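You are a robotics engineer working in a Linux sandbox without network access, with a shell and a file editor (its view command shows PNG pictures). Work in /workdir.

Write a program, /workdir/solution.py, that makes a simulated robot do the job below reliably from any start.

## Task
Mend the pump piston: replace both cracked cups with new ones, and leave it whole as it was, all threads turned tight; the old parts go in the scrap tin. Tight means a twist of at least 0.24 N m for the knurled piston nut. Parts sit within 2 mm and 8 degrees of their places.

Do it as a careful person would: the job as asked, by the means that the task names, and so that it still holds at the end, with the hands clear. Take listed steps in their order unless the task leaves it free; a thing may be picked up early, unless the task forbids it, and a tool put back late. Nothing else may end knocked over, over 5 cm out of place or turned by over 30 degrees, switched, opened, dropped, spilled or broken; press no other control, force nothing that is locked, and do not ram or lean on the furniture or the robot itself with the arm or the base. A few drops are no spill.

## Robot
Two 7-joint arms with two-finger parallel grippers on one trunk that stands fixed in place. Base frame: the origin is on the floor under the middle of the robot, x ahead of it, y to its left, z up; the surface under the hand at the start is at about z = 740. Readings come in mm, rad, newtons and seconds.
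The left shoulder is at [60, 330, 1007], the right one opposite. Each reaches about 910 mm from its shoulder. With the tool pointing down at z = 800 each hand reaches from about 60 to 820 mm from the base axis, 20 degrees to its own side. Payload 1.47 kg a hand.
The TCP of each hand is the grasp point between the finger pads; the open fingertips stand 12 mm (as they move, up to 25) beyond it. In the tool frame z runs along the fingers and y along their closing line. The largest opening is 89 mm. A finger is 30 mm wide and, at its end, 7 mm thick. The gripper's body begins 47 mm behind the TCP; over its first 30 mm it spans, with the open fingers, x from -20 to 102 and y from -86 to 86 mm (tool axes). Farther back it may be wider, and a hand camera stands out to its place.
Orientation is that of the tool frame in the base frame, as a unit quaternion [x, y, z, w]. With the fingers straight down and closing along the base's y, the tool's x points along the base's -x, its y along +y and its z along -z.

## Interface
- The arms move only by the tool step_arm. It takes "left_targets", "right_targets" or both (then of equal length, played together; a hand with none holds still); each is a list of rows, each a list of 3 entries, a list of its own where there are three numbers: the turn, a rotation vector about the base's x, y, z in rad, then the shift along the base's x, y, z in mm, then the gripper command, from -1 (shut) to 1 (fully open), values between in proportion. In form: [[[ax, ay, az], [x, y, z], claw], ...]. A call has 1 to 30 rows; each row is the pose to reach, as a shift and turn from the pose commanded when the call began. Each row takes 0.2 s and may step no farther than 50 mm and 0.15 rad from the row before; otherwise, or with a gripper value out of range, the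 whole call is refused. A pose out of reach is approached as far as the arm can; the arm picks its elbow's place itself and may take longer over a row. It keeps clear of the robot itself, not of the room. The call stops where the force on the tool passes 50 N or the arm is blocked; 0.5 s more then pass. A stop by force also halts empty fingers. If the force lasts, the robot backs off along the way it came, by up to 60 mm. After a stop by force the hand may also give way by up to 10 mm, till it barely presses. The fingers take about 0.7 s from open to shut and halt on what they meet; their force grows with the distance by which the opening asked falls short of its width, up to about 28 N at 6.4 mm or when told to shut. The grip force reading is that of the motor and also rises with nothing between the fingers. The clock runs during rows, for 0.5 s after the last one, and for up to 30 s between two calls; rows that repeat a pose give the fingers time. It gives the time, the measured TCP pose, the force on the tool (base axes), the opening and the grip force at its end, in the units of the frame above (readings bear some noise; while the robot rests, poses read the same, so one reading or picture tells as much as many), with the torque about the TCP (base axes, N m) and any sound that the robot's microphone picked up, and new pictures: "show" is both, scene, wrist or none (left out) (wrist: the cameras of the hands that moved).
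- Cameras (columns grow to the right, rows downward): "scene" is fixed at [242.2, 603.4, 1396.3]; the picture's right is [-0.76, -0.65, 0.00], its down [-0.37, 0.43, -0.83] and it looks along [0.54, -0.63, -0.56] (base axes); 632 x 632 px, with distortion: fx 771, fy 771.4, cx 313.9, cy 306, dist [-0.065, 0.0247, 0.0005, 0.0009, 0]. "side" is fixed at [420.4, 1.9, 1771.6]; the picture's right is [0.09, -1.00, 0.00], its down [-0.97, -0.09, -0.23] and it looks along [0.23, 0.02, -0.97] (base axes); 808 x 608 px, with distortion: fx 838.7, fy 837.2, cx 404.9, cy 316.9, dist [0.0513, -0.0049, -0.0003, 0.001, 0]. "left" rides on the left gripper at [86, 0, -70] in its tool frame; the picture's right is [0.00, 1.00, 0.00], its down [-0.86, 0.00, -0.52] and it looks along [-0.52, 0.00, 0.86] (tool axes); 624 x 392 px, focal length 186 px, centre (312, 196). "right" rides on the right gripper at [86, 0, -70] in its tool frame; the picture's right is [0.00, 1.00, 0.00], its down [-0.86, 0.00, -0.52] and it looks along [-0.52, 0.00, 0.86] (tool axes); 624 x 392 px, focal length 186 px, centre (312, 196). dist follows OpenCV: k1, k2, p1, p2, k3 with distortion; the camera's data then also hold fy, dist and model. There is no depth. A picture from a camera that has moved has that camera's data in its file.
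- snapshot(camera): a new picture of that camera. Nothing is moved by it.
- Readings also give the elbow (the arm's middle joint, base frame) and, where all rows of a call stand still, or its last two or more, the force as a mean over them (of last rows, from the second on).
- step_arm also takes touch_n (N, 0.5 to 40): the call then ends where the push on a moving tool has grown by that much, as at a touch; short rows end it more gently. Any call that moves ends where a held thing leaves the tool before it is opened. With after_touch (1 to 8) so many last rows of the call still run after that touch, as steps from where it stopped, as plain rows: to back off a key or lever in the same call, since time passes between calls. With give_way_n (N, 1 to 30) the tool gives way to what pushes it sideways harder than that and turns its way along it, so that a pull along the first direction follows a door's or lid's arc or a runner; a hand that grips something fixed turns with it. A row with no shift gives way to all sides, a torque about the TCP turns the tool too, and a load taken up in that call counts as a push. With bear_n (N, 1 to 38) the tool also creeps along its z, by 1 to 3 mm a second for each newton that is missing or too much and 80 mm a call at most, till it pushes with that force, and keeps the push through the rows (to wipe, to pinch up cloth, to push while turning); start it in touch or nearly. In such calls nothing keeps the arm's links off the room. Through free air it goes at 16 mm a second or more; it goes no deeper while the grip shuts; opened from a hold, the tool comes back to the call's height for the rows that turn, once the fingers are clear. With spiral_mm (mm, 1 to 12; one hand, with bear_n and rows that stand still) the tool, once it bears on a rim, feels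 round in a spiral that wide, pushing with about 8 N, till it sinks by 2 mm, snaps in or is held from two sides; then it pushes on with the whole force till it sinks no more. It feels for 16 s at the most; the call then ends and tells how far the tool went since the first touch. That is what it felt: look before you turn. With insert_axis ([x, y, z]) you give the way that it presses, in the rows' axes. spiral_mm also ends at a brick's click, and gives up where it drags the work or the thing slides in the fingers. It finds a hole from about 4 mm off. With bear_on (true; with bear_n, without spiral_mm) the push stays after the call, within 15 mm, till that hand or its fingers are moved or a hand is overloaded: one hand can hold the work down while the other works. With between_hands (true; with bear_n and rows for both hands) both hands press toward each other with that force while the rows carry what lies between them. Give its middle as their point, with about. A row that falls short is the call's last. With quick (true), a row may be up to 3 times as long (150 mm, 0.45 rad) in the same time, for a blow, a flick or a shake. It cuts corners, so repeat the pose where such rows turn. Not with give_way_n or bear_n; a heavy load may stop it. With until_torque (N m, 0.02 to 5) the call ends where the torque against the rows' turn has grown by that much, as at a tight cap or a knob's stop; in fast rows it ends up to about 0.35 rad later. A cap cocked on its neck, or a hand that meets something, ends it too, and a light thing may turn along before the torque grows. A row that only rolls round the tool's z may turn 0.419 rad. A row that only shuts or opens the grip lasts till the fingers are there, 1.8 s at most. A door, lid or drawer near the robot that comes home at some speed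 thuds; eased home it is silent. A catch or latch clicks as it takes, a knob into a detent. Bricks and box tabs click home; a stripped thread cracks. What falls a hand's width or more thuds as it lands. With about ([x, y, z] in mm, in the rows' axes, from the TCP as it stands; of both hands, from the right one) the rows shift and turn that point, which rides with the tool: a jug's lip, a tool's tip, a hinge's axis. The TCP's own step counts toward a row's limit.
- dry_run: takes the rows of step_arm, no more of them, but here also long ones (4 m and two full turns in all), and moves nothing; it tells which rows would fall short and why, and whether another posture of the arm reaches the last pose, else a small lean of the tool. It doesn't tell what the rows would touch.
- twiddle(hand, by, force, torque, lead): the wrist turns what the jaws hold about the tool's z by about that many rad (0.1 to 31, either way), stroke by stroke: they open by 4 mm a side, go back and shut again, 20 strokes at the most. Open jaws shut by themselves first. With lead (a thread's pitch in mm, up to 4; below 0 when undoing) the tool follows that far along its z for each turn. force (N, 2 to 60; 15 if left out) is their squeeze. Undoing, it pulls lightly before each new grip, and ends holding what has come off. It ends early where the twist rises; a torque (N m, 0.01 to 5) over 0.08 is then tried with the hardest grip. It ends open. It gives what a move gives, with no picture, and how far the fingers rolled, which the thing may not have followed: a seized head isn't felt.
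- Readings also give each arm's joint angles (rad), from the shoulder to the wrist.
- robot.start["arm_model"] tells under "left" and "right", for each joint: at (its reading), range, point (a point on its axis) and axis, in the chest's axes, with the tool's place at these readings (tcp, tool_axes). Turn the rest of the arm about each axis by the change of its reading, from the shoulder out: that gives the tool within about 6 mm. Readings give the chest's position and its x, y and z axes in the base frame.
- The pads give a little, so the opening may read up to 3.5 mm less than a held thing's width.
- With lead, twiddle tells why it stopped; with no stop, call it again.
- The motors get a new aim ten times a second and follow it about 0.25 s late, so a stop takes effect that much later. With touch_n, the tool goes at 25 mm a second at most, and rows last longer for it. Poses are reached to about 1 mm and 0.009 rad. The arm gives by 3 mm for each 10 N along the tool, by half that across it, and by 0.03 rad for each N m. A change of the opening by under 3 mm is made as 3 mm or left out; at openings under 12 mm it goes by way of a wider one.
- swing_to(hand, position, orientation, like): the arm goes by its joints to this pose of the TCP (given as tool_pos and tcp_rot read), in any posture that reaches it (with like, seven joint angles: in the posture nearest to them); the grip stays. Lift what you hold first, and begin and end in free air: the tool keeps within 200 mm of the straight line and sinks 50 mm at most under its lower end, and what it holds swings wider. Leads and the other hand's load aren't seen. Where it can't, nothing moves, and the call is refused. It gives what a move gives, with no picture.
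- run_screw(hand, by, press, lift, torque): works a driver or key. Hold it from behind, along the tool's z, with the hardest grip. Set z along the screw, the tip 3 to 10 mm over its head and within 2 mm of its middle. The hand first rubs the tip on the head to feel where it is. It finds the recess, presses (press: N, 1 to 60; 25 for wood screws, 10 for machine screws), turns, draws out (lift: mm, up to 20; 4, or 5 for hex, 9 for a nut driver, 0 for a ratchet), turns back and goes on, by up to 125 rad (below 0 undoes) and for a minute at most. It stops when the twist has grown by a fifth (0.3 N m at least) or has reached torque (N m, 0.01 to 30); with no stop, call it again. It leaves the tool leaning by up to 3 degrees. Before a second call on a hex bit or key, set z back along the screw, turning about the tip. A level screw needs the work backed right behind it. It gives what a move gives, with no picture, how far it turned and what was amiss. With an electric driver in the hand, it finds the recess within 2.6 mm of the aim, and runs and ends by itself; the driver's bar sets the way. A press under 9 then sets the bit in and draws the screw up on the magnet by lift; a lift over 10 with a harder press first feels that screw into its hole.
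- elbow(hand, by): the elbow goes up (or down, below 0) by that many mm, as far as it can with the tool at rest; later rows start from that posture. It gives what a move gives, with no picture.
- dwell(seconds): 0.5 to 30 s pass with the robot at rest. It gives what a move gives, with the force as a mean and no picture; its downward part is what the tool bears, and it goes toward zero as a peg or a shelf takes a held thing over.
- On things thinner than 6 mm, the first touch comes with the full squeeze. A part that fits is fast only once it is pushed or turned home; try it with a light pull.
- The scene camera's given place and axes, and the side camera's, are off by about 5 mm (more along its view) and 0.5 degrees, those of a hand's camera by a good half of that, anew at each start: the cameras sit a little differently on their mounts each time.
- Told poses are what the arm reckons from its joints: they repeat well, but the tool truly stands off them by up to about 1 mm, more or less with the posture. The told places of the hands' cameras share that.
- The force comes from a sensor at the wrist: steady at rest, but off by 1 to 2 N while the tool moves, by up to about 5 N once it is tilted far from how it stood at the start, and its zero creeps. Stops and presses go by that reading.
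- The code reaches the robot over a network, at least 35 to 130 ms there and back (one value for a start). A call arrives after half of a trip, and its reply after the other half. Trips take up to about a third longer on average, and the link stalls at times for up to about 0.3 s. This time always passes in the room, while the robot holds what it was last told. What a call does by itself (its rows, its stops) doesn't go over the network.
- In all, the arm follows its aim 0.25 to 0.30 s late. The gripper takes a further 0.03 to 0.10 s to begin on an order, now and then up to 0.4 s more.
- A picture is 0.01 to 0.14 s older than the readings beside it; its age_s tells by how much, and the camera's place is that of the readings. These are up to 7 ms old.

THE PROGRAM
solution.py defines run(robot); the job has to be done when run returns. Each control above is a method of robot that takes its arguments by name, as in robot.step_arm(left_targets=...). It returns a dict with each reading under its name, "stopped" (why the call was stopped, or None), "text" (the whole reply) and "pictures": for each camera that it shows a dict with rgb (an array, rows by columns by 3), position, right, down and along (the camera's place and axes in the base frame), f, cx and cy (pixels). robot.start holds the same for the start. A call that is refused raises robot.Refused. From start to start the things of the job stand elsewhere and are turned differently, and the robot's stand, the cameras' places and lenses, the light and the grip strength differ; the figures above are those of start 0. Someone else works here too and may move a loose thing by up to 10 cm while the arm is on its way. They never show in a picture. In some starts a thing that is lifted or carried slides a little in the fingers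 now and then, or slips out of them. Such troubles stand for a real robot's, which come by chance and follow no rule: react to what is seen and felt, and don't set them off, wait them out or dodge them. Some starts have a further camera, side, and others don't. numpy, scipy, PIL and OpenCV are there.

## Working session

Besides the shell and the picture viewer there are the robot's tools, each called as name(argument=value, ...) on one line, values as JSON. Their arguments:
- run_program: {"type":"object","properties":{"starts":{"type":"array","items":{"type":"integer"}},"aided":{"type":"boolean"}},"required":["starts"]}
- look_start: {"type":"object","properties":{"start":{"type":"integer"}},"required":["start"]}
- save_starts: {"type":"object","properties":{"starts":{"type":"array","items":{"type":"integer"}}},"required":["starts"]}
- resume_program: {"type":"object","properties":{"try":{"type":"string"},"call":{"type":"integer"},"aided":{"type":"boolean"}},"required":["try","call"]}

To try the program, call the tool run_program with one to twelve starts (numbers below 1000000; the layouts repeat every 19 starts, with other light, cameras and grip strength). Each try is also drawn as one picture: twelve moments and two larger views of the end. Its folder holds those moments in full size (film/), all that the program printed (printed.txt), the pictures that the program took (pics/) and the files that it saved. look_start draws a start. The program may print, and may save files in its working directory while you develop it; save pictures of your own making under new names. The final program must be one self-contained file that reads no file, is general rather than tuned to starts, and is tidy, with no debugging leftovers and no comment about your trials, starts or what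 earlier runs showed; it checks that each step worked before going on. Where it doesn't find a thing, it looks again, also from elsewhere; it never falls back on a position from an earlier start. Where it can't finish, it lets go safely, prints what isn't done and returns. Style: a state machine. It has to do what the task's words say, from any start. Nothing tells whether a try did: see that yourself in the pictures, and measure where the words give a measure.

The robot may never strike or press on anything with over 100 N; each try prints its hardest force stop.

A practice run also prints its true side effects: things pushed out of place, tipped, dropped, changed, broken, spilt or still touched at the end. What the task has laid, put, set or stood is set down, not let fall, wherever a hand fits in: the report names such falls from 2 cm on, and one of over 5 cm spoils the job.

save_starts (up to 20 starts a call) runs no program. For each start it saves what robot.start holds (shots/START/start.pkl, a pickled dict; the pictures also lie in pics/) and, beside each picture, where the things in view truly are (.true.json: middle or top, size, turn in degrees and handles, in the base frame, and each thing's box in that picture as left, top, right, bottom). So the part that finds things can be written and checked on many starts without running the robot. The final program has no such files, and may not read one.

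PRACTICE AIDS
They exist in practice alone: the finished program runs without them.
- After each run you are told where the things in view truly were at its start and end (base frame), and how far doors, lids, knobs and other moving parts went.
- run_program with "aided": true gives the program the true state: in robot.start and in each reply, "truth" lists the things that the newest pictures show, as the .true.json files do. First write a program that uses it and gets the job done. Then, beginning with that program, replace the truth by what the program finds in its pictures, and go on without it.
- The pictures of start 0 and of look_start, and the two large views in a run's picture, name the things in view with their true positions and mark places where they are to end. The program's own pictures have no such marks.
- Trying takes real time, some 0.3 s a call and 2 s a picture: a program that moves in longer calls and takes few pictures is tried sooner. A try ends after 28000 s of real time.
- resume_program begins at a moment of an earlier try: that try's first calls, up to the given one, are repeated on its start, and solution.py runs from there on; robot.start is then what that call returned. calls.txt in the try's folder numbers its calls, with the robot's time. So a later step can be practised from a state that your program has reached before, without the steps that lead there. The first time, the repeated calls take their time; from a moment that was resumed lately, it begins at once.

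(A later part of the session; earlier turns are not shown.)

```bash
cd /workdir && cat mk.sh && wc -l src/*.py && cat src/a_head.py src/b_view.py
```

```text
#!/bin/bash
# mk.sh [final | extra.py]
cd /workdir
if [ "$1" = final ]; then cat src/[a-e]_*.py | grep -v '^ *TRACE(' > solution.py; else cat src/[a-e]_*.py src/z_debug.py $1 > solution.py; fi
python -c "import solution" && wc -l solution.py
  272 src/a_head.py
  150 src/b_view.py
  263 src/c_find.py
  250 src/d_arm.py
  579 src/e_job.py
   60 src/z_debug.py
 1574 total
"""Mend the pump piston: strip it, scrap the cracked cups, rebuild it with new ones, tighten the nut.

Lengths are in mm, angles of the hand in degrees, all in the robot's base frame unless named "tool".
"""
import itertools
from collections import Counter
from dataclasses import dataclass, replace
from functools import cached_property

import cv2
import numpy as np
from scipy.optimize import least_squares
from scipy.spatial.transform import Rotation

X, Y, Z = np.eye(3)
TABLE_Z = 740.0
FULL_GAP = 88.9
WORKSPACE = np.array([(180.0, -620.0), (890.0, 620.0)])

# The piston: seats are the heights of the parts' undersides above the table.
OLD_STACK = ["cracked cup", "spacer", "cracked cup", "follower", "nut"]
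NEW_STACK = ["cup", "spacer", "cup", "follower", "nut"]
SEATS = [75.0, 79.0, 102.0, 106.0, 129.0]
NUT_SEAT, THREAD_START, ROD_TOP, PITCH = SEATS[-1], 139.2, 143.7, 1.75

# Its fixture (a bolted plate with a clamp) and the scrap tin: half lengths and widths, and heights.
PLATE_HALF, PLATE_HEIGHT = np.array([75.0, 45.0]), 8.0
CLAMP_HALF, CLAMP_HEIGHT = np.array([41.0, 44.0]), 36.0
BOLTS_AT, BOLT_RADIUS, BOLT_HEIGHT = np.array([62.0, 31.0]), 10.0, 15.0
TIN_HALF, TIN_HEIGHT, TIN_FLOOR = np.array([79.5, 54.5]), 34.0, 4.0

# Colours as (log red/green, log blue/green), less those of the table in the same picture.
TABLE, PLAIN, BLUE, RED, ORANGE, BRASS, HIDDEN = range(7)
COLOURS = {(0, 0): TABLE, (.19, .14): PLAIN, (.02, .42): BLUE, (1.13, -.08): RED, (.64, .1): RED,
           (.52, -.34): ORANGE, (.45, -.85): BRASS}

# How well a part's outline has to fit a picture: to count as something in the way, and as that part.
SOMETHING, SURE = .36, .58
TRUSTED = .5                # only a look from close by gives more

# A hand camera's nominal place and its right, down and viewing axes, in the tool frame.
MOUNT = np.array([86.2, 0.0, -70.2])
MOUNT_AXES = np.array([[0, 1, 0], [-.8561, 0, -.5168], [-.5168, 0, .8561]])

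SAFE_Z = TABLE_Z + 196.0    # with the TCP at this height, hand and load pass over the piston
HOME_Z = TABLE_Z + 260.0
ARM_SPAN = 636.0            # from shoulder to wrist, a little short of the straight arm
ROLL = (30.0, 330.0)        # the wrist's range, as the hand's yaw against the arm's bearing
SLIDE = 10.0                # a part may have slid this far down between the fingers
TIGHT, FIRM = 0.30, 0.40    # N m on the nut: enough, with a margin over the 0.24 asked for, and the aim


class Setback(Exception):
    """A step did not work out; the job looks again and goes on from what it finds."""


# ---------------------------------------------------------------- geometry

def unit(v):
    return v / np.linalg.norm(v, axis=-1, keepdims=True)


def heading(degrees, slope=0.0):
    yaw, pitch = np.radians([degrees, slope])
    return np.array([np.cos(yaw) * np.cos(pitch), np.sin(yaw) * np.cos(pitch), np.sin(pitch)])


def yaw_of(direction):
    return np.degrees(np.arctan2(direction[1], direction[0]))


def at(place, z):
    return np.array([place[0], place[1], z], float)


def apart(a, b):
    return np.linalg.norm(np.asarray(a)[..., :2] - np.asarray(b)[..., :2], axis=-1)


def lattice(*ticks):
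    return np.stack(np.meshgrid(*ticks, indexing="ij"), -1).reshape(-1, len(ticks)).astype(float)


def spokes(axis, count):
    """Unit vectors all round an axis."""
    first = unit(np.cross(axis, Y if abs(axis[1]) < .9 else X))
    angle = np.arange(count)[:, None] * 2 * np.pi / count
    return np.cos(angle) * first + np.sin(angle) * np.cross(axis, first)


def fingertip(gap):
    """How far the fingertips stand beyond the TCP: they swing on 55 mm links."""
    return np.sqrt(55.0 ** 2 - (35.465 - (FULL_GAP - gap) / 2) ** 2) - 30.04


def finger_boxes(gap):
    """The fingers and their links as (x, y, z) ranges in the tool frame."""
    y, z = gap / 2, fingertip(gap)
    one = [((-16, 16), (y, y + 8), (z - 17, z)), ((-16, 16), (y, y + 13), (z - 42, z - 17)),
           ((-16, 16), (y - 2, y + 24), (z - 60, z - 36)), ((-8, 8), (20, max(y + 36, 62)), (-75, z - 56))]
    return one + [(bx, (-by[1], -by[0]), bz) for bx, by, bz in one]


HAND_BOXES = [((-20, 20), (-38, 38), (-92, -47)), ((-38, 38), (-38, 38), (-180, -92)),       # body
              ((72, 106), (-16, 16), (-100, -60)), ((38, 72), (-7, 7), (-130, -90)),         # camera and strut
              ((-62, -38), (-25, 25), (-140, -90)), ((-45, 45), (-45, 45), (-280, -180))]    # plug box and wrist


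def hand_points(gap):
    """Points over the hand's boxes, in the tool frame."""
    def corners(box, spacing):
        return lattice(*(np.linspace(a, b, int(np.ceil((b - a) / d)) + 1) for (a, b), d in zip(box, spacing)))

    return np.vstack([corners(box, (8, 30, 30)) for box in finger_boxes(gap)]
                     + [corners(box, (24, 24, 50)) for box in HAND_BOXES])


@dataclass(frozen=True)
class Pose:
    """The TCP, the hand's yaw, and its tilt about the closing line (above 0 the camera dips)."""
    tcp: np.ndarray
    yaw: float
    tilt: float = 0.0

    @cached_property
    def axes(self):
        return Rotation.from_euler("ZY", [self.yaw, -self.tilt], degrees=True).as_matrix() * (-1, 1, -1)

    def points(self, local):
        return self.tcp + np.asarray(local) @ self.axes.T

    def local(self, point):
        return (point - self.tcp) @ self.axes

    def raised(self, by):
        return replace(self, tcp=self.tcp + by * Z)

    def level(self, z):
        return replace(self, tcp=at(self.tcp, z))

    def towards(self, other, share):
        return Pose(*(a + (b - a) * share for a, b in
                      ((self.tcp, other.tcp), (self.yaw, other.yaw), (self.tilt, other.tilt))))

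    def bringing(self, local, point):
        """This turn of the hand, shifted so that its tool point `local` lies at `point`."""
        return replace(self, tcp=point - self.axes @ local)


@dataclass(frozen=True)
class Shape:
    """A turned part: its half section as (radius, height) corners, and how it is gripped."""
    section: tuple
    colour: int
    width: float            # between the pads, when it stands upright
    girth: float            # between the pads, when it has fallen over
    hold: float             # the fingertips' height above its underside
    soft: bool = False
    symmetric: bool = False     # it looks the same upside down
    leans: tuple = (0,)         # the slopes of its axis at which it rests on its side

    @property
    def radius(self):
        return max(r for r, _ in self.section)

    @property
    def height(self):
        return max(h for _, h in self.section)

    @property
    def colours(self):
        """Its colour and those that it may be taken for."""
        return (PLAIN,) if self.colour == PLAIN else (ORANGE, BRASS)

    @cached_property
    def solid(self):
        raster = np.zeros((160, 160), np.uint8)
        cv2.fillPoly(raster, [np.round(np.array(self.section) * 4 + (0, 8)).astype(np.int32)], 1)
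        return cv2.erode(raster, np.ones((3, 3), np.uint8)) > 0

    def rings(self, centre, axis, count=24):
        return np.vstack([centre + r * spokes(axis, count) + (h - self.height / 2) * axis
                          for r, h in self.section])

    def outline(self, centre, axis, eye):
        """Points and directions of the edges that are seen from eye."""
        points, tangents = [], []
        for r, h in self.section:
            round_ = spokes(axis, int(r * 1.5) + 12)
            points.append(centre + r * round_ + (h - self.height / 2) * axis)
            tangents.append(np.cross(axis, round_))
        sight = eye - centre - axis * ((eye - centre) @ axis)
        reach = np.linalg.norm(sight)
        for (r, low), (r_top, high) in zip(self.section, self.section[1:]):
            if r == r_top and high > low and reach > 1.5 * r:
                heights = np.arange(low + 2, high, 3.0)[:, None] - self.height / 2
                for side in (-1, 1):
                    flank = (sight * r / reach + side * np.cross(axis, sight) * np.sqrt(1 - (r / reach) ** 2))
                    points.append(centre + flank * r / reach + heights * axis)
                    tangents.append(np.tile(axis, (len(heights), 1)))
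        points, tangents = np.vstack(points), np.vstack(tangents)
        rays = points[:, None] - centre + unit(eye - points)[:, None] * np.arange(.8, 58, .8)[:, None]
        along = rays @ axis
        column = np.linalg.norm(rays - along[..., None] * axis, axis=-1) * 4
        row = (along + self.height / 2) * 4 + 8
        blocked = self.solid[tuple(np.clip(np.round([row, column]), 0, 159).astype(int))].any(1)
        return points[~blocked], tangents[~blocked]


CUP_SECTION = ((8.4, 0), (22.5, 0), (26, 15), (22.5, 15), (20, 4), (8.4, 4))
SHAPES = {
    "cup": Shape(CUP_SECTION, ORANGE, 51.5, 50.0, 3.0, soft=True, leans=(13,)),
    "cracked cup": Shape(CUP_SECTION, PLAIN, 51.5, 50.0, 3.0, soft=True, leans=(13,)),
    "spacer": Shape(((8.4, 0), (18.5, 0), (19.2, .8), (19.2, 22.2), (18.5, 23), (8.6, 23), (8.4, 22.8)),
                    BRASS, 38.6, 38.6, 12.5, symmetric=True),
    "follower": Shape(((8.4, 0), (19.1, 0), (19.1, 9.7), (14.8, 10), (14.8, 23), (8.4, 23)),
                      PLAIN, 29.5, 38.2, 12.5, leans=(0, -18)),
    "nut": Shape(((6.2, 0), (16.6, 0), (17.6, 1.2), (17.6, 13.8), (16.6, 15), (6.8, 15), (6.0, 14)),
                 PLAIN, 35.6, 35.6, 3.0, symmetric=True),
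}


@dataclass(eq=False)
class Part:
    kind: str
    centre: np.ndarray
    axis: np.ndarray        # from its underside to its top
    score: float = 0.0      # how well its outline fits the picture
    trust: float = 0.0      # that, weighed by how much of it was in view and from how near

    @property
    def shape(self):
        return SHAPES[self.kind]

    @property
    def upright(self):
        return self.axis[2] > .6

    @property
    def on_its_side(self):
        return abs(self.axis[2]) <= .6

    @property
    def certain(self):
        return self.score > SURE or self.trust > TRUSTED

    def points(self):
        return self.shape.rings(self.centre, self.axis)


@dataclass(eq=False)
class Rectangle:
    centre: np.ndarray
    yaw: float
    half: np.ndarray

    def point(self, u, v, z):
        return at(self.centre, z) + np.multiply.outer(u, heading(self.yaw)) \
            + np.multiply.outer(v, heading(self.yaw + 90))

    def corners(self, z):
        return self.point(*(lattice((-1, 1), (-1, 1)) * self.half).T, z)

    def box(self, height):
        return np.vstack([self.corners(TABLE_Z), self.corners(TABLE_Z + height)])

    def distance(self, points):
        """Level distance from its border; below zero inside."""
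        local = (points[..., :2] - self.centre[:2]) @ np.array([heading(self.yaw), heading(self.yaw + 90)])[:, :2].T
        over = np.abs(local) - self.half
        return np.linalg.norm(np.maximum(over, 0), axis=-1) + np.minimum(over.max(-1), 0)


# ---------------------------------------------------------------- seeing

class View:
    """A picture of a hand camera, with its colours sorted and the hand itself masked."""

    def __init__(self, picture, correction, gap):
        u, _, vt = np.linalg.svd(np.array([picture[k] for k in ("right", "down", "along")], float))
        self.axes = u @ vt
        self.tool_axes = self.axes.T @ MOUNT_AXES
        self.tcp = np.array(picture["position"], float) - self.tool_axes @ MOUNT
        self.eye = self.from_tool(MOUNT + correction)
        self.focal, self.middle = picture["f"], np.array([picture["cx"], picture["cy"]]) - .5
        self.rgb = np.asarray(picture["rgb"], np.float32)
        self.gap = gap

        log = np.log(cv2.GaussianBlur(self.rgb, (0, 0), .8) + 8)
        self.tones = np.dstack([log[..., 0] - log[..., 1], log[..., 2] - log[..., 1], log[..., 1]])
        greenish = (self.tones[..., :2] < -.06).all(2)
        if greenish.any():
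            self.tones -= np.median(self.tones[greenish], 0)
        misfit = np.linalg.norm(self.tones[:, :, None, :2] - np.float32(list(COLOURS)), axis=-1)
        self.labels = cv2.medianBlur(np.uint8(list(COLOURS.values()))[misfit.argmin(2)], 3)
        self.labels[self.hand_mask] = HIDDEN

    def from_tool(self, points):
        return self.tcp + np.asarray(points) @ self.tool_axes.T

    def project(self, points):
        local = (points - self.eye) @ self.axes.T
        return local[..., :2] / np.maximum(local[..., 2:], 1.0) * self.focal + self.middle

    def ground(self, pixels, z):
        """Where the pixels' rays meet the level z."""
        flat = (np.asarray(pixels, float) - self.middle) / self.focal
        rays = np.concatenate([flat, np.ones_like(flat[..., :1])], -1) @ self.axes
        return self.eye + rays * (z - self.eye[2]) / np.minimum(rays[..., 2:], -1e-3)

    def covered(self, *bodies, margin=0):
        """The pixels within the convex outlines of these sets of points."""
        mask = np.zeros(self.rgb.shape[:2], np.uint8)
        for points in bodies:
            pixels = np.clip(self.project(points), -3000, 3000)
            cv2.fillConvexPoly(mask, cv2.convexHull(np.round(pixels).astype(np.int32)), 1)
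        return cv2.dilate(mask, np.ones((2 * margin + 1,) * 2, np.uint8)) > 0

    @cached_property
    def hand_mask(self):
        boxes = finger_boxes(self.gap) + [((-20, 22), (-40, 40), (-70, -45)), ((-12, 12), (-76, 76), (-75, -50))]
        return self.covered(*(self.from_tool(lattice(*box)) for box in boxes), margin=2)

    def hide(self, *bodies):
        self.labels[self.covered(*bodies, margin=3)] = HIDDEN

    def labels_at(self, points):
        pixels = np.round(self.project(points)).astype(int)
        inside = ((pixels >= 0) & (pixels < self.labels.shape[::-1])).all(-1)
        pixels[~inside] = 0
        return np.where(inside, self.labels[pixels[..., 1], pixels[..., 0]], HIDDEN)

    def share(self, points, *colours):
        """The share of these colours among those of the points that aren't hidden."""
        labels = self.labels_at(points)
        return np.isin(labels, colours).sum(-1) / np.maximum((labels != HIDDEN).sum(-1), 1)

    def shows_empty(self, body):
        """Whether the place of this body is in view, with nothing but table, tin or fixture there."""
        return np.mean(self.labels_at(body) != HIDDEN) > .8 \
            and np.isin(self.labels[self.covered(body)], (TABLE, RED, BLUE, HIDDEN)).mean() > .85

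    @staticmethod
    def sample(image, pixels):
        grid = pixels.astype(np.float32).reshape(-1, pixels.shape[-2], 2)
        return cv2.remap(image, grid, None, cv2.INTER_LINEAR).reshape(pixels.shape[:-1] + image.shape[2:])

    @cached_property
    def structure(self):
        weighted = self.tones * np.float32([2, 2, 1])
        gx, gy = (cv2.Scharr(weighted, cv2.CV_32F, *order, scale=1 / 32) for order in ((1, 0), (0, 1)))
        return np.dstack([(gx * gx).sum(2), (gx * gy).sum(2), (gy * gy).sum(2)])

    def normals(self, points, tangents):
        return unit(self.project(points + .1 * tangents) - self.project(points) + 1e-9)[..., ::-1] * (1, -1)

    def edges(self, points, normals, aside=0.0):
        """The picture's contrast across and along the edges through these points, or some pixels aside."""
        xx, xy, yy = np.moveaxis(self.sample(self.structure, self.project(points) + aside * normals), -1, 0)
        across = xx * normals[..., 0] ** 2 + 2 * xy * normals[..., 0] * normals[..., 1] + yy * normals[..., 1] ** 2
        return np.sqrt(np.maximum(across, 0)), np.sqrt(np.maximum(xx + yy - across, 0))


def search(merit, spans, step, finest):
    """The best of a lattice of offsets, refined down to the finest step."""
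    best = np.zeros(len(spans))
    while True:
        tries = best + lattice(*(np.arange(-np.ceil(s / step), np.ceil(s / step) + 1) * step for s in spans))
        best = tries[np.argmax(merit(tries))]
        if step <= finest:
            return best
        spans, step = [step] * len(spans), step / 3


def camera_correction(view):
    """How far the camera sits off its nominal place, from the outline of the wide open fingers."""
    lines = [((14.9, 47.5, 10.1), (14.9, 50.5, 10.1), (1, 0, 1)), ((14.9, 51.5, 9), (14.9, 51.5, -3), (0, 1, 0)),
             ((11, 45.1, 11.9), (-11, 45.1, 11.9), (0, -1, 0)), ((-16.3, 45.1, 7), (-16.3, 45.1, -14), (0, -1, 0))]
    points, normals = [], []
    for line, side in itertools.product(lines, (1, -1)):
        start, end, outward = np.array(line) * (1, side, 1)
        on_edge = view.from_tool(np.linspace(start, end, 10))
        normal = view.normals(on_edge, view.tool_axes @ unit(end - start))
        away = view.project(on_edge + view.tool_axes @ outward) - view.project(on_edge)
        points.append(on_edge)
        normals.append(normal * np.sign((normal * away).sum(1, keepdims=True)))
    points, normals = np.vstack(points), np.vstack(normals)
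    grey = cv2.GaussianBlur(view.rgb.mean(2), (0, 0), .7)
    moves = MOUNT_AXES @ view.tool_axes.T

    def contrast(shifts):
        pixels = view.project(points - (shifts @ moves)[:, None])
        rise = view.sample(grey, pixels + .7 * normals) - view.sample(grey, pixels - .7 * normals)
        return np.sqrt(np.maximum(rise, 0)).mean(1)

    sight = unit(MOUNT_AXES @ -MOUNT + (0, 0, 8))
    basis = np.array([X, np.cross(sight, X), 2.5 * sight])
    shift = search(lambda tries: contrast(tries @ basis), (6, 6, 5), .6, .05) @ basis
    return shift @ MOUNT_AXES, contrast(shift[None])[0] ** 2


def refine(view, part, span):
    """Shift a part on its floor until its outline lies on the picture's edges."""
    for finest in (1.0, .1):
        points, tangents = part.shape.outline(part.centre, part.axis, view.eye)
        seen = view.labels_at(points) != HIDDEN
        if seen.mean() < (.5 if part.on_its_side else .3):
            return replace(part, score=0.0, trust=0.0)
        points, normals = points[seen], view.normals(points[seen], tangents[seen])

        def merit(tries):
            across, along = view.edges(points + (tries @ [X, Y])[:, None], normals)
            return (np.log1p(across / .05) - np.log1p(along / .05)).mean(1)

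        shift = at(search(merit, (span, span), 1.0, finest), 0)
        part, span = replace(part, centre=part.centre + shift), 2
    across, along = view.edges(points + shift, normals)
    beside = np.max([view.edges(points + shift, normals, aside)[0] for aside in (-2.5, -1.7, 1.7, 2.5)], 0)
    sharpness = np.minimum(across / (beside + 1e-6), 1) ** 2
    score = float(np.mean(np.maximum(np.tanh((across - 1.5 * along) / .02), 0) * sharpness))
    near = np.linalg.norm(part.centre - view.eye) < 200
    return replace(part, score=score, trust=score * seen.mean() * (1 if near else TRUSTED))
```

```bash
cd /workdir && cat src/c_find.py
```

```text
def in_workspace(points):
    return ((points[..., :2] > WORKSPACE[0]) & (points[..., :2] < WORKSPACE[1])).all(-1)


def blobs(mask, least=12):
    """The (column, row) pixels of each connected piece of a mask."""
    mask = cv2.morphologyEx(mask.astype(np.uint8), cv2.MORPH_OPEN, np.ones((3, 3), np.uint8))
    count, index, stats, _ = cv2.connectedComponentsWithStats(mask)
    return [np.argwhere(index == i)[:, ::-1] for i in range(1, count) if stats[i, cv2.CC_STAT_AREA] >= least]


def find_box(views, colour, half, height):
    """The box of this colour and size that stands on the table, from its border against the table."""
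    levels = (TABLE_Z + 1, TABLE_Z + height / 2, TABLE_Z + height)
    border, body = [], []
    for view in views:
        mask = cv2.dilate((view.labels == colour).astype(np.uint8), np.ones((3, 3), np.uint8))
        rim = mask > cv2.erode(mask, np.ones((3, 3), np.uint8))
        rim &= cv2.dilate((view.labels == TABLE).astype(np.uint8), np.ones((5, 5), np.uint8)) > 0
        pieces = [p for p in blobs(mask, 150) if in_workspace(view.ground(p.mean(0), TABLE_Z))]
        piece = max(pieces, key=lambda p: rim[p[:, 1], p[:, 0]].sum(), default=None)
        if piece is not None and rim[piece[:, 1], piece[:, 0]].sum() >= 25:
            border.append([view.ground(piece[rim[piece[:, 1], piece[:, 0]]], z) for z in levels])
            body.append([view.ground(piece[::len(piece) // 100], z) for z in levels])
    if not border:
        return None
    border, body = np.concatenate(border, 1), np.concatenate(body, 1)

    def misfit(guess):
        box = Rectangle(guess[:2], guess[2], half)
        return np.concatenate([box.distance(border).min(0), np.maximum(box.distance(body).min(0), 0)])

    middle = np.median(body[1], 0)[:2]
    fit = min((least_squares(misfit, [*middle, yaw], loss="cauchy", f_scale=2) for yaw in (0, 45, 90, 135)),
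              key=lambda f: f.cost)
    box = Rectangle(fit.x[:2], fit.x[2], half)
    sides = box.point(*(np.array([(1, 0), (0, 1), (-1, 0), (0, -1)]) * half).T, 0) - at(box.centre, 0)
    facing = ((border[2] - at(box.centre, 0)) @ (sides / (sides ** 2).sum(1, keepdims=True)).T).argmax(1)
    good = np.abs(fit.fun[:border.shape[1]]) < 5
    sides_seen = (np.bincount(facing[good], minlength=4) >= 12).sum()
    return box if good.mean() > .7 and sides_seen >= 3 else None


def resting(kind, place, axis, floor):
    """A part of this kind that lies on a level floor with its axis so."""
    part = Part(kind, at(place, 0), axis)
    return replace(part, centre=at(place, floor - part.points()[:, 2].min()))


def explain(view, pixels, kind, axis, floor):
    """A part of this kind with its axis so, fitted to a blob."""
    part = resting(kind, (0, 0), axis, floor)
    part.centre = view.ground(pixels.mean(0), part.centre[2])
    size = len(pixels) / max(view.covered(part.points()).sum(), 1)
    if not .2 < size < 1.5:
        return part
    if size < .7:       # the sides mirror the table, so the blob may be the top alone
        level = (part.centre[2] + part.points()[:, 2].max()) / 2
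        part.centre = at(view.ground(pixels.mean(0), level), part.centre[2])
    fit = refine(view, part, 14 if size < .7 else 7)
    inside = view.covered(fit.points(), margin=1)[pixels[:, 1], pixels[:, 0]].mean()
    labels = view.labels[view.covered(fit.points()) & (view.labels != HIDDEN)]
    filled = np.isin(labels, fit.shape.colours).sum() / max(len(labels), 1)
    weight = inside ** 3 * min(1, 2 * filled)
    return replace(fit, score=fit.score * weight - .03 * (not fit.upright), trust=fit.trust * weight)


def identify(view, pixels, kinds, floor):
    """The kind and pose that explain a blob best: upright, upside down or on its side."""
    def ranked(guesses):
        return sorted((explain(view, pixels, kind, axis, floor) for kind, axis in guesses), key=lambda fit: -fit.score)

    found = ranked([(kind, Z) for kind in kinds] + [(kind, -Z) for kind in kinds if not SHAPES[kind].symmetric])
    if found and found[0].score < SURE + .1:
        lying = ranked((kind, heading(yaw, lean)) for kind in kinds for lean in SHAPES[kind].leans
                       for yaw in range(0, 180 if SHAPES[kind].symmetric else 360, 15))[:3]
        found += lying + ranked((fit.kind, Rotation.from_euler("z", turn, degrees=True).apply(fit.axis))
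                                for fit in lying for turn in (-5, 5))
    return max(found, key=lambda fit: fit.score, default=None)


def find_parts(view, bench, within):
    """The loose parts within this distance of the camera."""
    parts, tin, labels = [], bench.tin, view.labels.copy()
    if tin is not None:
        opening = replace(tin, half=tin.half - 5).corners(TABLE_Z + TIN_HEIGHT)
        labels[view.covered(tin.box(TIN_HEIGHT), margin=2) & ~view.covered(opening)] = RED
    warm = np.isin(labels, (ORANGE, BRASS))
    plain = (labels == PLAIN) & (cv2.dilate(warm.astype(np.uint8), np.ones((3, 3), np.uint8)) == 0)
    for mask in (warm, plain):
        for pixels in blobs(mask, 40):
            place = view.ground(pixels.mean(0), TABLE_Z + 10)
            around = at(place, TABLE_Z) + 42 * spokes(Z, 24)
            if in_workspace(place) and apart(place, view.eye) < within and bench.room_at(place) > 0 \
                    and view.share(around, TABLE, RED, BLUE) > .3:
                alone = np.mean(view.labels_at(around) == TABLE) > .7 and bench.room_at(place) > 40
                kinds = [kind for kind in bench.kinds_at(place) if (SHAPES[kind].colour == PLAIN) == (mask is plain)]
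                part = identify(view, pixels, kinds, bench.floor_at(place))
                if part is not None and part.score > (SOMETHING / 2 if alone else SOMETHING) \
                        and (part.trust > TRUSTED or not bench.was_dismissed(part.centre)):
                    parts.append(part)
    parts.sort(key=lambda p: -p.score)
    return [p for i, p in enumerate(parts) if all(apart(p.centre, q.centre) > 25 for q in parts[:i])]


def find_rod_end(view, guess, span):
    """The rod's axis, from the dark ring between its end and the nut, and that ring's contrast."""
    rings = np.array([r * spokes(Z, 36) for r in (3.8, 5.7, 7.6)]) + at(guess, TABLE_Z + ROD_TOP)
    light = np.log(view.rgb.mean(2) + 10)

    def contrast(tries):
        shifts = np.pad(tries, ((0, 0), (0, 1)))[:, None, None]
        inner, ring, outer = np.moveaxis(view.sample(light, view.project(rings + shifts)), 1, 0)
        return np.clip(np.minimum(inner, outer) - ring, -.3, .4).mean(1)

    shift = search(contrast, (span, span), .45, .06)
    return at(guess[:2] + shift, 0), contrast(shift[None])[0]


def height_on_rod(view, rod, kind, seat):
    """The height at which a part of this kind fits the top of the stack best, and how well it fits there."""
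    shape = SHAPES[kind]
    inner, outer = sorted(r for r, h in shape.section if h == shape.height)
    round_ = spokes(Z, 48)
    round_ = round_[round_ @ unit(at(view.eye - rod, 0)) > -.85]
    top = at(rod, TABLE_Z + seat + shape.height)
    normals = view.normals(top + outer * round_, np.cross(Z, round_))

    tries = lattice(np.arange(-2, ROD_TOP + 2 - seat, .4), np.arange(-1, 1.1, .25))
    centres = (top + tries @ np.array([Z, view.tool_axes[:, 1]]))[:, None]
    across, along = view.edges(centres + outer * round_, normals)
    face = centres + (outer - min(3, (outer - inner) / 2)) * round_
    colour = .3 * view.share(face, shape.colour) + .7 * view.share(face, *shape.colours)
    merits = np.tanh((across - along) / .08).mean(1) * colour
    return seat + tries[merits.argmax(), 0], merits.max()


class Bench:
    """What is known of the table: the piston, the tin, the loose parts and the clutter round them."""
    CELL = 5.0

    def __init__(self):
        self.plate = self.rod = self.tin = None
        self.stack = list(OLD_STACK)    # what is on the rod, from below
        self.scrapped = 0               # cracked cups seen to lie in the tin
        self.parts = []
        self.laid = {}                  # for each kind, the axis with which it was last set down
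        self.dismissed = []             # places of things that are no parts after all, or out of reach
        self.misses = []                # poses in which a hand failed to take a part
        self.cells = np.stack(np.meshgrid(np.arange(100, 1100, self.CELL), np.arange(-700, 700, self.CELL),
                                          [TABLE_Z], indexing="ij"), -1)[:, :, 0]
        self.bare = np.zeros(self.cells.shape[:2], bool)
        self.covered = np.zeros(self.cells.shape[:2], bool)
        self.room = np.full(self.cells.shape[:2], 1e3, np.float32)

    @property
    def clamp(self):
        return replace(self.plate, half=CLAMP_HALF)

    @property
    def bolts(self):
        return replace(self.plate, half=BOLTS_AT).corners(TABLE_Z)

    @property
    def owed(self):
        """The number of cracked cups that are off the rod but not yet in the tin."""
        return OLD_STACK.count("cracked cup") - self.stack.count("cracked cup") - self.scrapped

    def kinds_at(self, place):
        """The kinds of part that may be lying at this place."""
        loose = (Counter(OLD_STACK) | Counter(NEW_STACK)) - Counter(self.stack)
        if self.tin is not None and self.tin.distance(place) > 40 and self.stack != NEW_STACK:
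            loose["cracked cup"] = self.owed
        return list(+loose)

    def in_tin(self, place):
        return self.tin is not None and self.tin.distance(place) < -10

    def floor_at(self, place):
        return TABLE_Z + TIN_FLOOR * self.in_tin(place) + PLATE_HEIGHT * (self.plate.distance(place) < 0)

    def part_at(self, place, within=28):
        return min((p for p in self.parts if apart(p.centre, place) < within),
                   key=lambda p: apart(p.centre, place), default=None)

    def dismiss(self, part):
        self.forget(self.part_at(part.centre))
        self.dismissed.append(part.centre)

    def was_dismissed(self, place):
        return any(apart(place, other) < 28 for other in self.dismissed)

    def doubt_all(self):
        self.dismissed = []
        self.parts = [p if self.in_tin(p.centre) else replace(p, score=0.0, trust=0.0) for p in self.parts]

    def forget(self, part):
        self.parts = [p for p in self.parts if p is not part]

    def piston_bodies(self):
        def turned(place, *rings):
            return np.vstack([at(place, TABLE_Z + z) + r * spokes(Z, 16) for r, z in rings])

        return [turned(self.rod, (28, 20), (29, 118), (20, 146)), self.clamp.box(CLAMP_HEIGHT)] \
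            + [turned(bolt, (BOLT_RADIUS, PLATE_HEIGHT), (BOLT_RADIUS, BOLT_HEIGHT)) for bolt in self.bolts]

    def update(self, view, within=300.0):
        """Take in a picture: things found in it are noted, things gone from their places are forgotten."""
        view.hide(*self.piston_bodies())
        tin = find_box([view], RED, TIN_HALF, TIN_HEIGHT)
        if tin is not None:
            if self.tin is None or apart(tin.centre, view.eye) < 250 or apart(tin.centre, self.tin.centre) > 25:
                self.tin = tin
        elif self.tin is not None:
            inner = replace(self.tin, half=.8 * self.tin.half).corners(TABLE_Z + TIN_HEIGHT)
            if np.mean(view.labels_at(inner) == TABLE) >= .5:
                self.tin = None
        self.parts = [p for p in self.parts if not view.shows_empty(p.points())]
        for new in find_parts(view, self, within):
            if new.shape.symmetric and self.laid.get(new.kind, Z) @ new.axis < -.1:
                new.axis = -new.axis
            old = self.part_at(new.centre)
            if old is None or new.trust > min(old.trust, TRUSTED + .1):
                self.forget(old)
                self.parts.append(new)

    def map_clutter(self, views):
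        """Note where these pictures show neither bare table nor a known thing."""
        for view in views:
            view.hide(*(at(p.centre, 0) + (p.points() - at(p.centre, 0)) * (1.2, 1.2, 1) for p in self.parts))
            view.hide(replace(self.plate, half=PLATE_HALF + 4).box(PLATE_HEIGHT))
            if self.tin is not None:
                view.hide(replace(self.tin, half=TIN_HALF + 8).box(TIN_HEIGHT))
            labels = view.labels_at(self.cells)
            self.bare |= labels == TABLE
            self.covered |= (labels != HIDDEN) & (labels != TABLE)
        unknown = cv2.morphologyEx((self.covered & ~self.bare).astype(np.uint8), cv2.MORPH_OPEN, np.ones((7, 7)))
        free = np.ones_like(unknown)
        for piece in blobs(unknown, 150):       # anything smaller may be a part that is yet to be recognised
            free[piece[:, 1], piece[:, 0]] = 0
        self.room = cv2.distanceTransform(free, cv2.DIST_L2, 5) * self.CELL - self.CELL

    def room_at(self, points):
        index = np.round((points[..., :2] - self.cells[0, 0, :2]) / self.CELL).astype(int)
        index = np.clip(index, 0, np.array(self.room.shape) - 1)
        return self.room[index[..., 0], index[..., 1]]

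    def clearance(self, points, but=None):
        """The least distance of these points from anything that stands on the table."""
        outlines = [(apart(points, self.rod) - 28, ROD_TOP + 1), (self.clamp.distance(points), CLAMP_HEIGHT),
                    (self.plate.distance(points), PLATE_HEIGHT - 2)]
        outlines += [(apart(points, bolt) - BOLT_RADIUS, BOLT_HEIGHT) for bolt in self.bolts]
        if self.tin is not None:
            outlines.append((np.abs(self.tin.distance(points) + 1.5) - 1.5, TIN_HEIGHT))
        outlines += [(apart(points, p.centre) - p.shape.radius, p.points()[:, 2].max() - TABLE_Z)
                     for p in self.parts if p is not but]
        least = self.room_at(points).min()
        for beside, height in outlines:
            above = points[:, 2] - TABLE_Z - height
            least = min(least, (np.hypot(np.maximum(beside, 0), np.maximum(above, 0))
                                + np.minimum(np.maximum(beside, above), 0)).min())
        return least
```

```bash
cd /workdir && cat src/d_arm.py
```

```text
# ---------------------------------------------------------------- moving

class Arm:
    """One arm. It keeps track of the pose last commanded, since rows are given from that."""

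    def __init__(self, robot, name):
        self.robot, self.name = robot, name
        self.side = 1 if name == "left" else -1
        start = robot.start
        self.shoulder = start["chest position"] + np.array(start["arm_model"][name]["point"][1]) @ start["chest axes"]
        self.correction = np.zeros(3)
        self.opening = FULL_GAP
        self.held = None        # the part between the fingers, in the tool frame
        self.grip = None        # the way in which it is held
        self.reading = start
        self.adopt_measured()

    def read(self, what):
        return np.array(self.reading[f"{self.name}_{what}"], float)

    @property
    def gap(self):
        return float(self.read("finger_gap"))

    def adopt_measured(self):
        self.aim, self.aim_axes = self.read("tool_pos"), Rotation.from_quat(self.read("tcp_rot")).as_matrix()
        (_, closing, along), height = self.aim_axes.T, self.aim_axes[2]
        yaw = np.degrees(np.arctan2(-closing[0], closing[1]))
        by_wrist = self.bearing(self.aim) + self.side * (180 + np.degrees(self.read("joint angles")[6]))
        yaw += 360 * np.round((by_wrist - yaw) / 360)
        self.pose = Pose(self.aim, yaw, np.degrees(np.arctan2(along @ heading(yaw), -height[2])))

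    def bearing(self, place):
        return yaw_of(at(place, 0) - self.shoulder)

    def over(self, place, z, roll, tilt=0.0):
        return Pose(at(place, z), self.bearing(place) + self.side * roll, tilt)

    def stretch(self, pose):
        """The distance from shoulder to wrist in this pose."""
        along = pose.axes[:, 2]
        to_shoulder = self.shoulder - (pose.tcp - 247 * along)
        return np.hypot(np.linalg.norm(np.cross(to_shoulder, along)) - 76, to_shoulder @ along)

    def reaches(self, pose):
        """Whether this pose and the way down to it are in reach, with the wrist not bent too far."""
        along, outward = pose.axes[:, 2], heading(self.bearing(pose.tcp))
        return along @ outward > -.3 and abs(along @ np.cross(Z, outward)) < .6 \
            and all(200 < self.stretch(p) < ARM_SPAN for p in (pose, pose.level(SAFE_Z)))

    def forearm(self, pose):
        """Points under the outer part of the forearm, as if the arm were straight."""
        wrist = pose.tcp - 247 * pose.axes[:, 2]
        inward = unit(self.shoulder - wrist)
        sideways = np.cross(Z, inward)
        return wrist + lattice((40, 80, 120, 170, 220), (-35, 0, 35)) @ [inward, sideways] - 65 * Z

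    def call(self, rows, **options):
        claw = float(np.clip(2 * self.opening / FULL_GAP - 1, -1, 1))
        rows = [[[float(a) for a in turn], [float(d) for d in shift], claw] for turn, shift in rows]
        self.reading = self.robot.step_arm(**{f"{self.name}_targets": rows}, **options)
        return self.reading["stopped"]

    def play(self, rows, end, **options):
        """Run rows that end at the pose `end`; tell why they were stopped, if they were."""
        stopped = self.call(rows, **options)
        if stopped or "bear_n" in options:
            self.adopt_measured()
            return stopped
        turn, shift = rows[-1]
        self.pose, self.aim = end, self.aim + shift
        self.aim_axes = Rotation.from_rotvec(turn).as_matrix() @ self.aim_axes
        return None

    def slide(self, goal, step, rest=1, **options):
        """Go straight towards a pose, and tell what stopped the arm, if anything did."""
        start = self.pose
        count = int(np.ceil(max(np.linalg.norm(goal.tcp - start.tcp) / step,
                                (abs(goal.yaw - start.yaw) + abs(goal.tilt - start.tilt)) / 7.5, .1)))
        path = [start.towards(goal, k / count) for k in range(1, count + 1)] + [goal] * rest
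        for first in range(0, len(path), 22):
            poses = path[first:first + 22]
            rows = [(Rotation.from_matrix(p.axes @ self.aim_axes.T).as_rotvec(), p.tcp - self.aim) for p in poses]
            stopped = self.play(rows, poses[-1], **options)
            self.check_hold()
            if stopped:
                return stopped
        return None

    def move(self, goal, step=40.0, rest=0):
        """Go straight to a pose through free air, and make up for it once if the arm ends beside it."""
        for tolerance in (2.0 if rest else 4.0, 5.0):
            stopped = self.slide(goal, step, rest)
            if stopped:
                raise Setback(f"the {self.name} arm was stopped: {stopped}")
            if np.linalg.norm(self.read("tool_pos") - self.aim) < tolerance:
                return
            self.adopt_measured()
        raise Setback(f"the {self.name} arm fell short of its goal")

    def travel(self, goal, rest=0):
        """Go up, across and down to a pose. A tilted hand is drawn in and righted before it is turned."""
        def drawn_in(pose):
            excess = max(0.0, apart(pose.tcp, self.shoulder) - 660) if abs(pose.tilt) > 1 else 0.0
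            return Pose(pose.tcp - excess * heading(self.bearing(pose.tcp)), pose.yaw)

        self.unwind()
        up, over = (pose.level(max(pose.tcp[2], SAFE_Z)) for pose in (self.pose, goal))
        way = [up, over]
        if abs(up.yaw - over.yaw) > 25:
            way = [up, drawn_in(up), drawn_in(over), over]
        for pose in way:
            if not same(pose, self.pose) and not same(pose, goal):
                self.move(pose)
        self.move(goal, rest=rest)

    def unwind(self):
        """As the upper arm passes the vertical, the shoulder may wind up; if it has, swing it back there."""
        if abs(self.read("joint angles")[2]) < 1.7:
            return
        bearing = self.bearing(self.pose.tcp)
        self.slide(self.pose.level(max(self.pose.tcp[2], SAFE_Z)), step=40)
        self.slide(Pose(at(self.shoulder + 400 * heading(bearing), HOME_Z), self.pose.yaw), step=40)
        roll = np.clip(self.side * (self.pose.yaw - bearing), *ROLL)
        pose = self.over(self.pose.tcp, HOME_Z, roll)
        plain = np.radians([-self.side * bearing, 0, 0, 120, 0, 75, roll - 180])
        self.reading = self.robot.swing_to(hand=self.name, position=pose.tcp.tolist(), like=plain.tolist(),
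                                           orientation=Rotation.from_matrix(pose.axes).as_quat().tolist())
        self.adopt_measured()
        self.check_hold()

    def roll(self, degrees, rise=0.0, step=22.0, **options):
        """Turn the upright hand about its own axis, anticlockwise from above, rising on the way."""
        count = int(np.ceil(abs(degrees) / step))
        rows = [(Z * np.radians(degrees) * k / count, Z * rise * k / count) for k in range(1, count + 1)]
        return self.play(rows, replace(self.pose.raised(rise), yaw=self.pose.yaw + degrees), **options)

    def set_opening(self, opening):
        self.opening = opening
        for _ in range(2):
            if not self.play([(0 * Z, 0 * Z)], self.pose):
                return

    def shut_on(self, part, grip):
        """Shut the fingers, soft parts only a little, and see that the opening is then the part's width."""
        self.grip = grip
        self.set_opening(grip.width - 7 if part.shape.soft else 0)
        short = 5.5 if part.shape.soft else 2.2
        if not -short < self.gap - grip.width < (2.2 if part.upright else 4):
            raise Setback(f"the {part.kind} is not between the fingers")
        self.held = Part(part.kind, grip.local, part.axis @ self.pose.axes)

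    def still_holds(self):
        return self.held is not None and self.gap > max(self.opening + 1.5, self.grip.width - 8)

    def check_hold(self):
        if self.held is not None and not self.still_holds():
            raise Setback(f"the {self.held.kind} slipped out of the {self.name} hand")

    def release(self, room=14.0):
        self.held = None
        self.set_opening(min(max(self.grip.width, self.gap) + room, FULL_GAP))

    def load(self, pose):
        """The held part as it lies with the hand in this pose."""
        return Part(self.held.kind, pose.points(self.held.centre), pose.axes @ self.held.axis)

    def lowest(self, pose):
        """The height of the lowest point of fingers and load with the hand in this pose."""
        tips = pose.points(lattice((-15, 15), [0], [fingertip(self.gap)]))
        return np.vstack([tips, self.load(pose).points()])[:, 2].min()

    def look(self):
        picture = self.robot.snapshot(camera=self.name)["pictures"][self.name]
        return View(picture, self.correction, self.gap)

    def go_home(self):
        if apart(self.pose.tcp, self.shoulder) > 420:
            self.travel(self.over(self.shoulder + 420 * X, HOME_Z, ROLL[0]))
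        self.travel(self.over(self.shoulder + 250 * X, HOME_Z, ROLL[0]))


def same(a, b):
    return np.linalg.norm(a.tcp - b.tcp) < 2 and abs(a.yaw - b.yaw) + abs(a.tilt - b.tilt) < 1


# ---------------------------------------------------------------- gripping

TILTS = (0, 10, -10, 15, -15, 20, -20, 25, -25, 30, -30, 35, -35)


@dataclass(frozen=True, eq=False)
class Grip:
    """A way to hold a part."""
    tilt: float
    local: np.ndarray       # the part's middle, in the tool frame
    width: float
    yaws: tuple = ()        # the yaws that suit the part as it lies; any, if there are none
    tip: float = 0.0        # the change of tilt before it is set down


def level_grip(part, tilt=0.0):
    """The grip on a part that stands on one of its faces."""
    shape = part.shape
    width = shape.width if part.upright else shape.girth
    sin, cos = np.sin(np.radians(tilt)), np.cos(np.radians(tilt))
    x, rise = 14 * sin, shape.height / 2 - shape.hold
    z = fingertip(width) - (rise - (15 * np.sign(tilt) - x) * sin) / cos
    return Grip(tilt, np.array([x, 0, z]), width)


def side_grip(part, tilt, width, angles, tip=0.0):
    """A grip on a part that lies on its side, with the hand's yaw at these angles to its axis."""
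    local = np.array([5 * np.sign(tip), 0, fingertip(width) - 6])
    return Grip(tilt, local, width, tuple(yaw_of(part.axis) + angle for angle in angles), tip)


def carrying_grips(part):
    """Grips that move a part as it lies."""
    if not part.on_its_side:
        return [level_grip(part, tilt) for tilt in TILTS]
    return [side_grip(part, tilt, width, angles) for tilt in (0, 20, -20)
            for width, angles in ((part.shape.girth, (0, 180)), (part.shape.height, (90, 270)))]


def righting_grips(part):
    """Grips that turn a fallen part: from its head on to its side, and from there on to its foot."""
    girth = part.shape.girth
    if part.on_its_side:
        return [side_grip(part, tilt, girth, [180 if tip < 0 else 0], tip)
                for tilt, tip in ((15, -68), (0, -55), (30, -65), (-30, 60))]
    if part.upright or part.kind == "cracked cup":
        return []
    return [Grip(30, np.array([7, 0, fingertip(girth) - 1.5]), girth, tip=-85)]


def plan_hand(arm, bench, centre, grip, room=16.0, but=None):
    """The best pose for this arm to hold a part at centre with this grip, as (cost, pose), or None."""
    rolls = arm.side * (np.array(grip.yaws) - arm.bearing(centre)) % 360 if grip.yaws else np.arange(0, 360, 10)
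    hand, options = hand_points(grip.width + room), []
    for roll in rolls[(ROLL[0] <= rolls) & (rolls <= ROLL[1])]:
        pose = arm.over(centre, 0, roll, grip.tilt).bringing(grip.local, centre)
        if arm.reaches(pose):
            clear = bench.clearance(np.vstack([pose.points(hand), arm.forearm(pose)]), but)
            missed = sum(apart(miss.tcp, pose.tcp) < 30 and abs(miss.axes[:, 1] @ pose.axes[:, 1]) > .8
                         for miss in bench.misses)
            if clear > 4:
                options.append((60 / min(clear, 30) + abs(grip.tilt) / 5 + roll / 400 + 10 * missed, pose))
    return min(options, key=lambda option: option[0], default=None)
```

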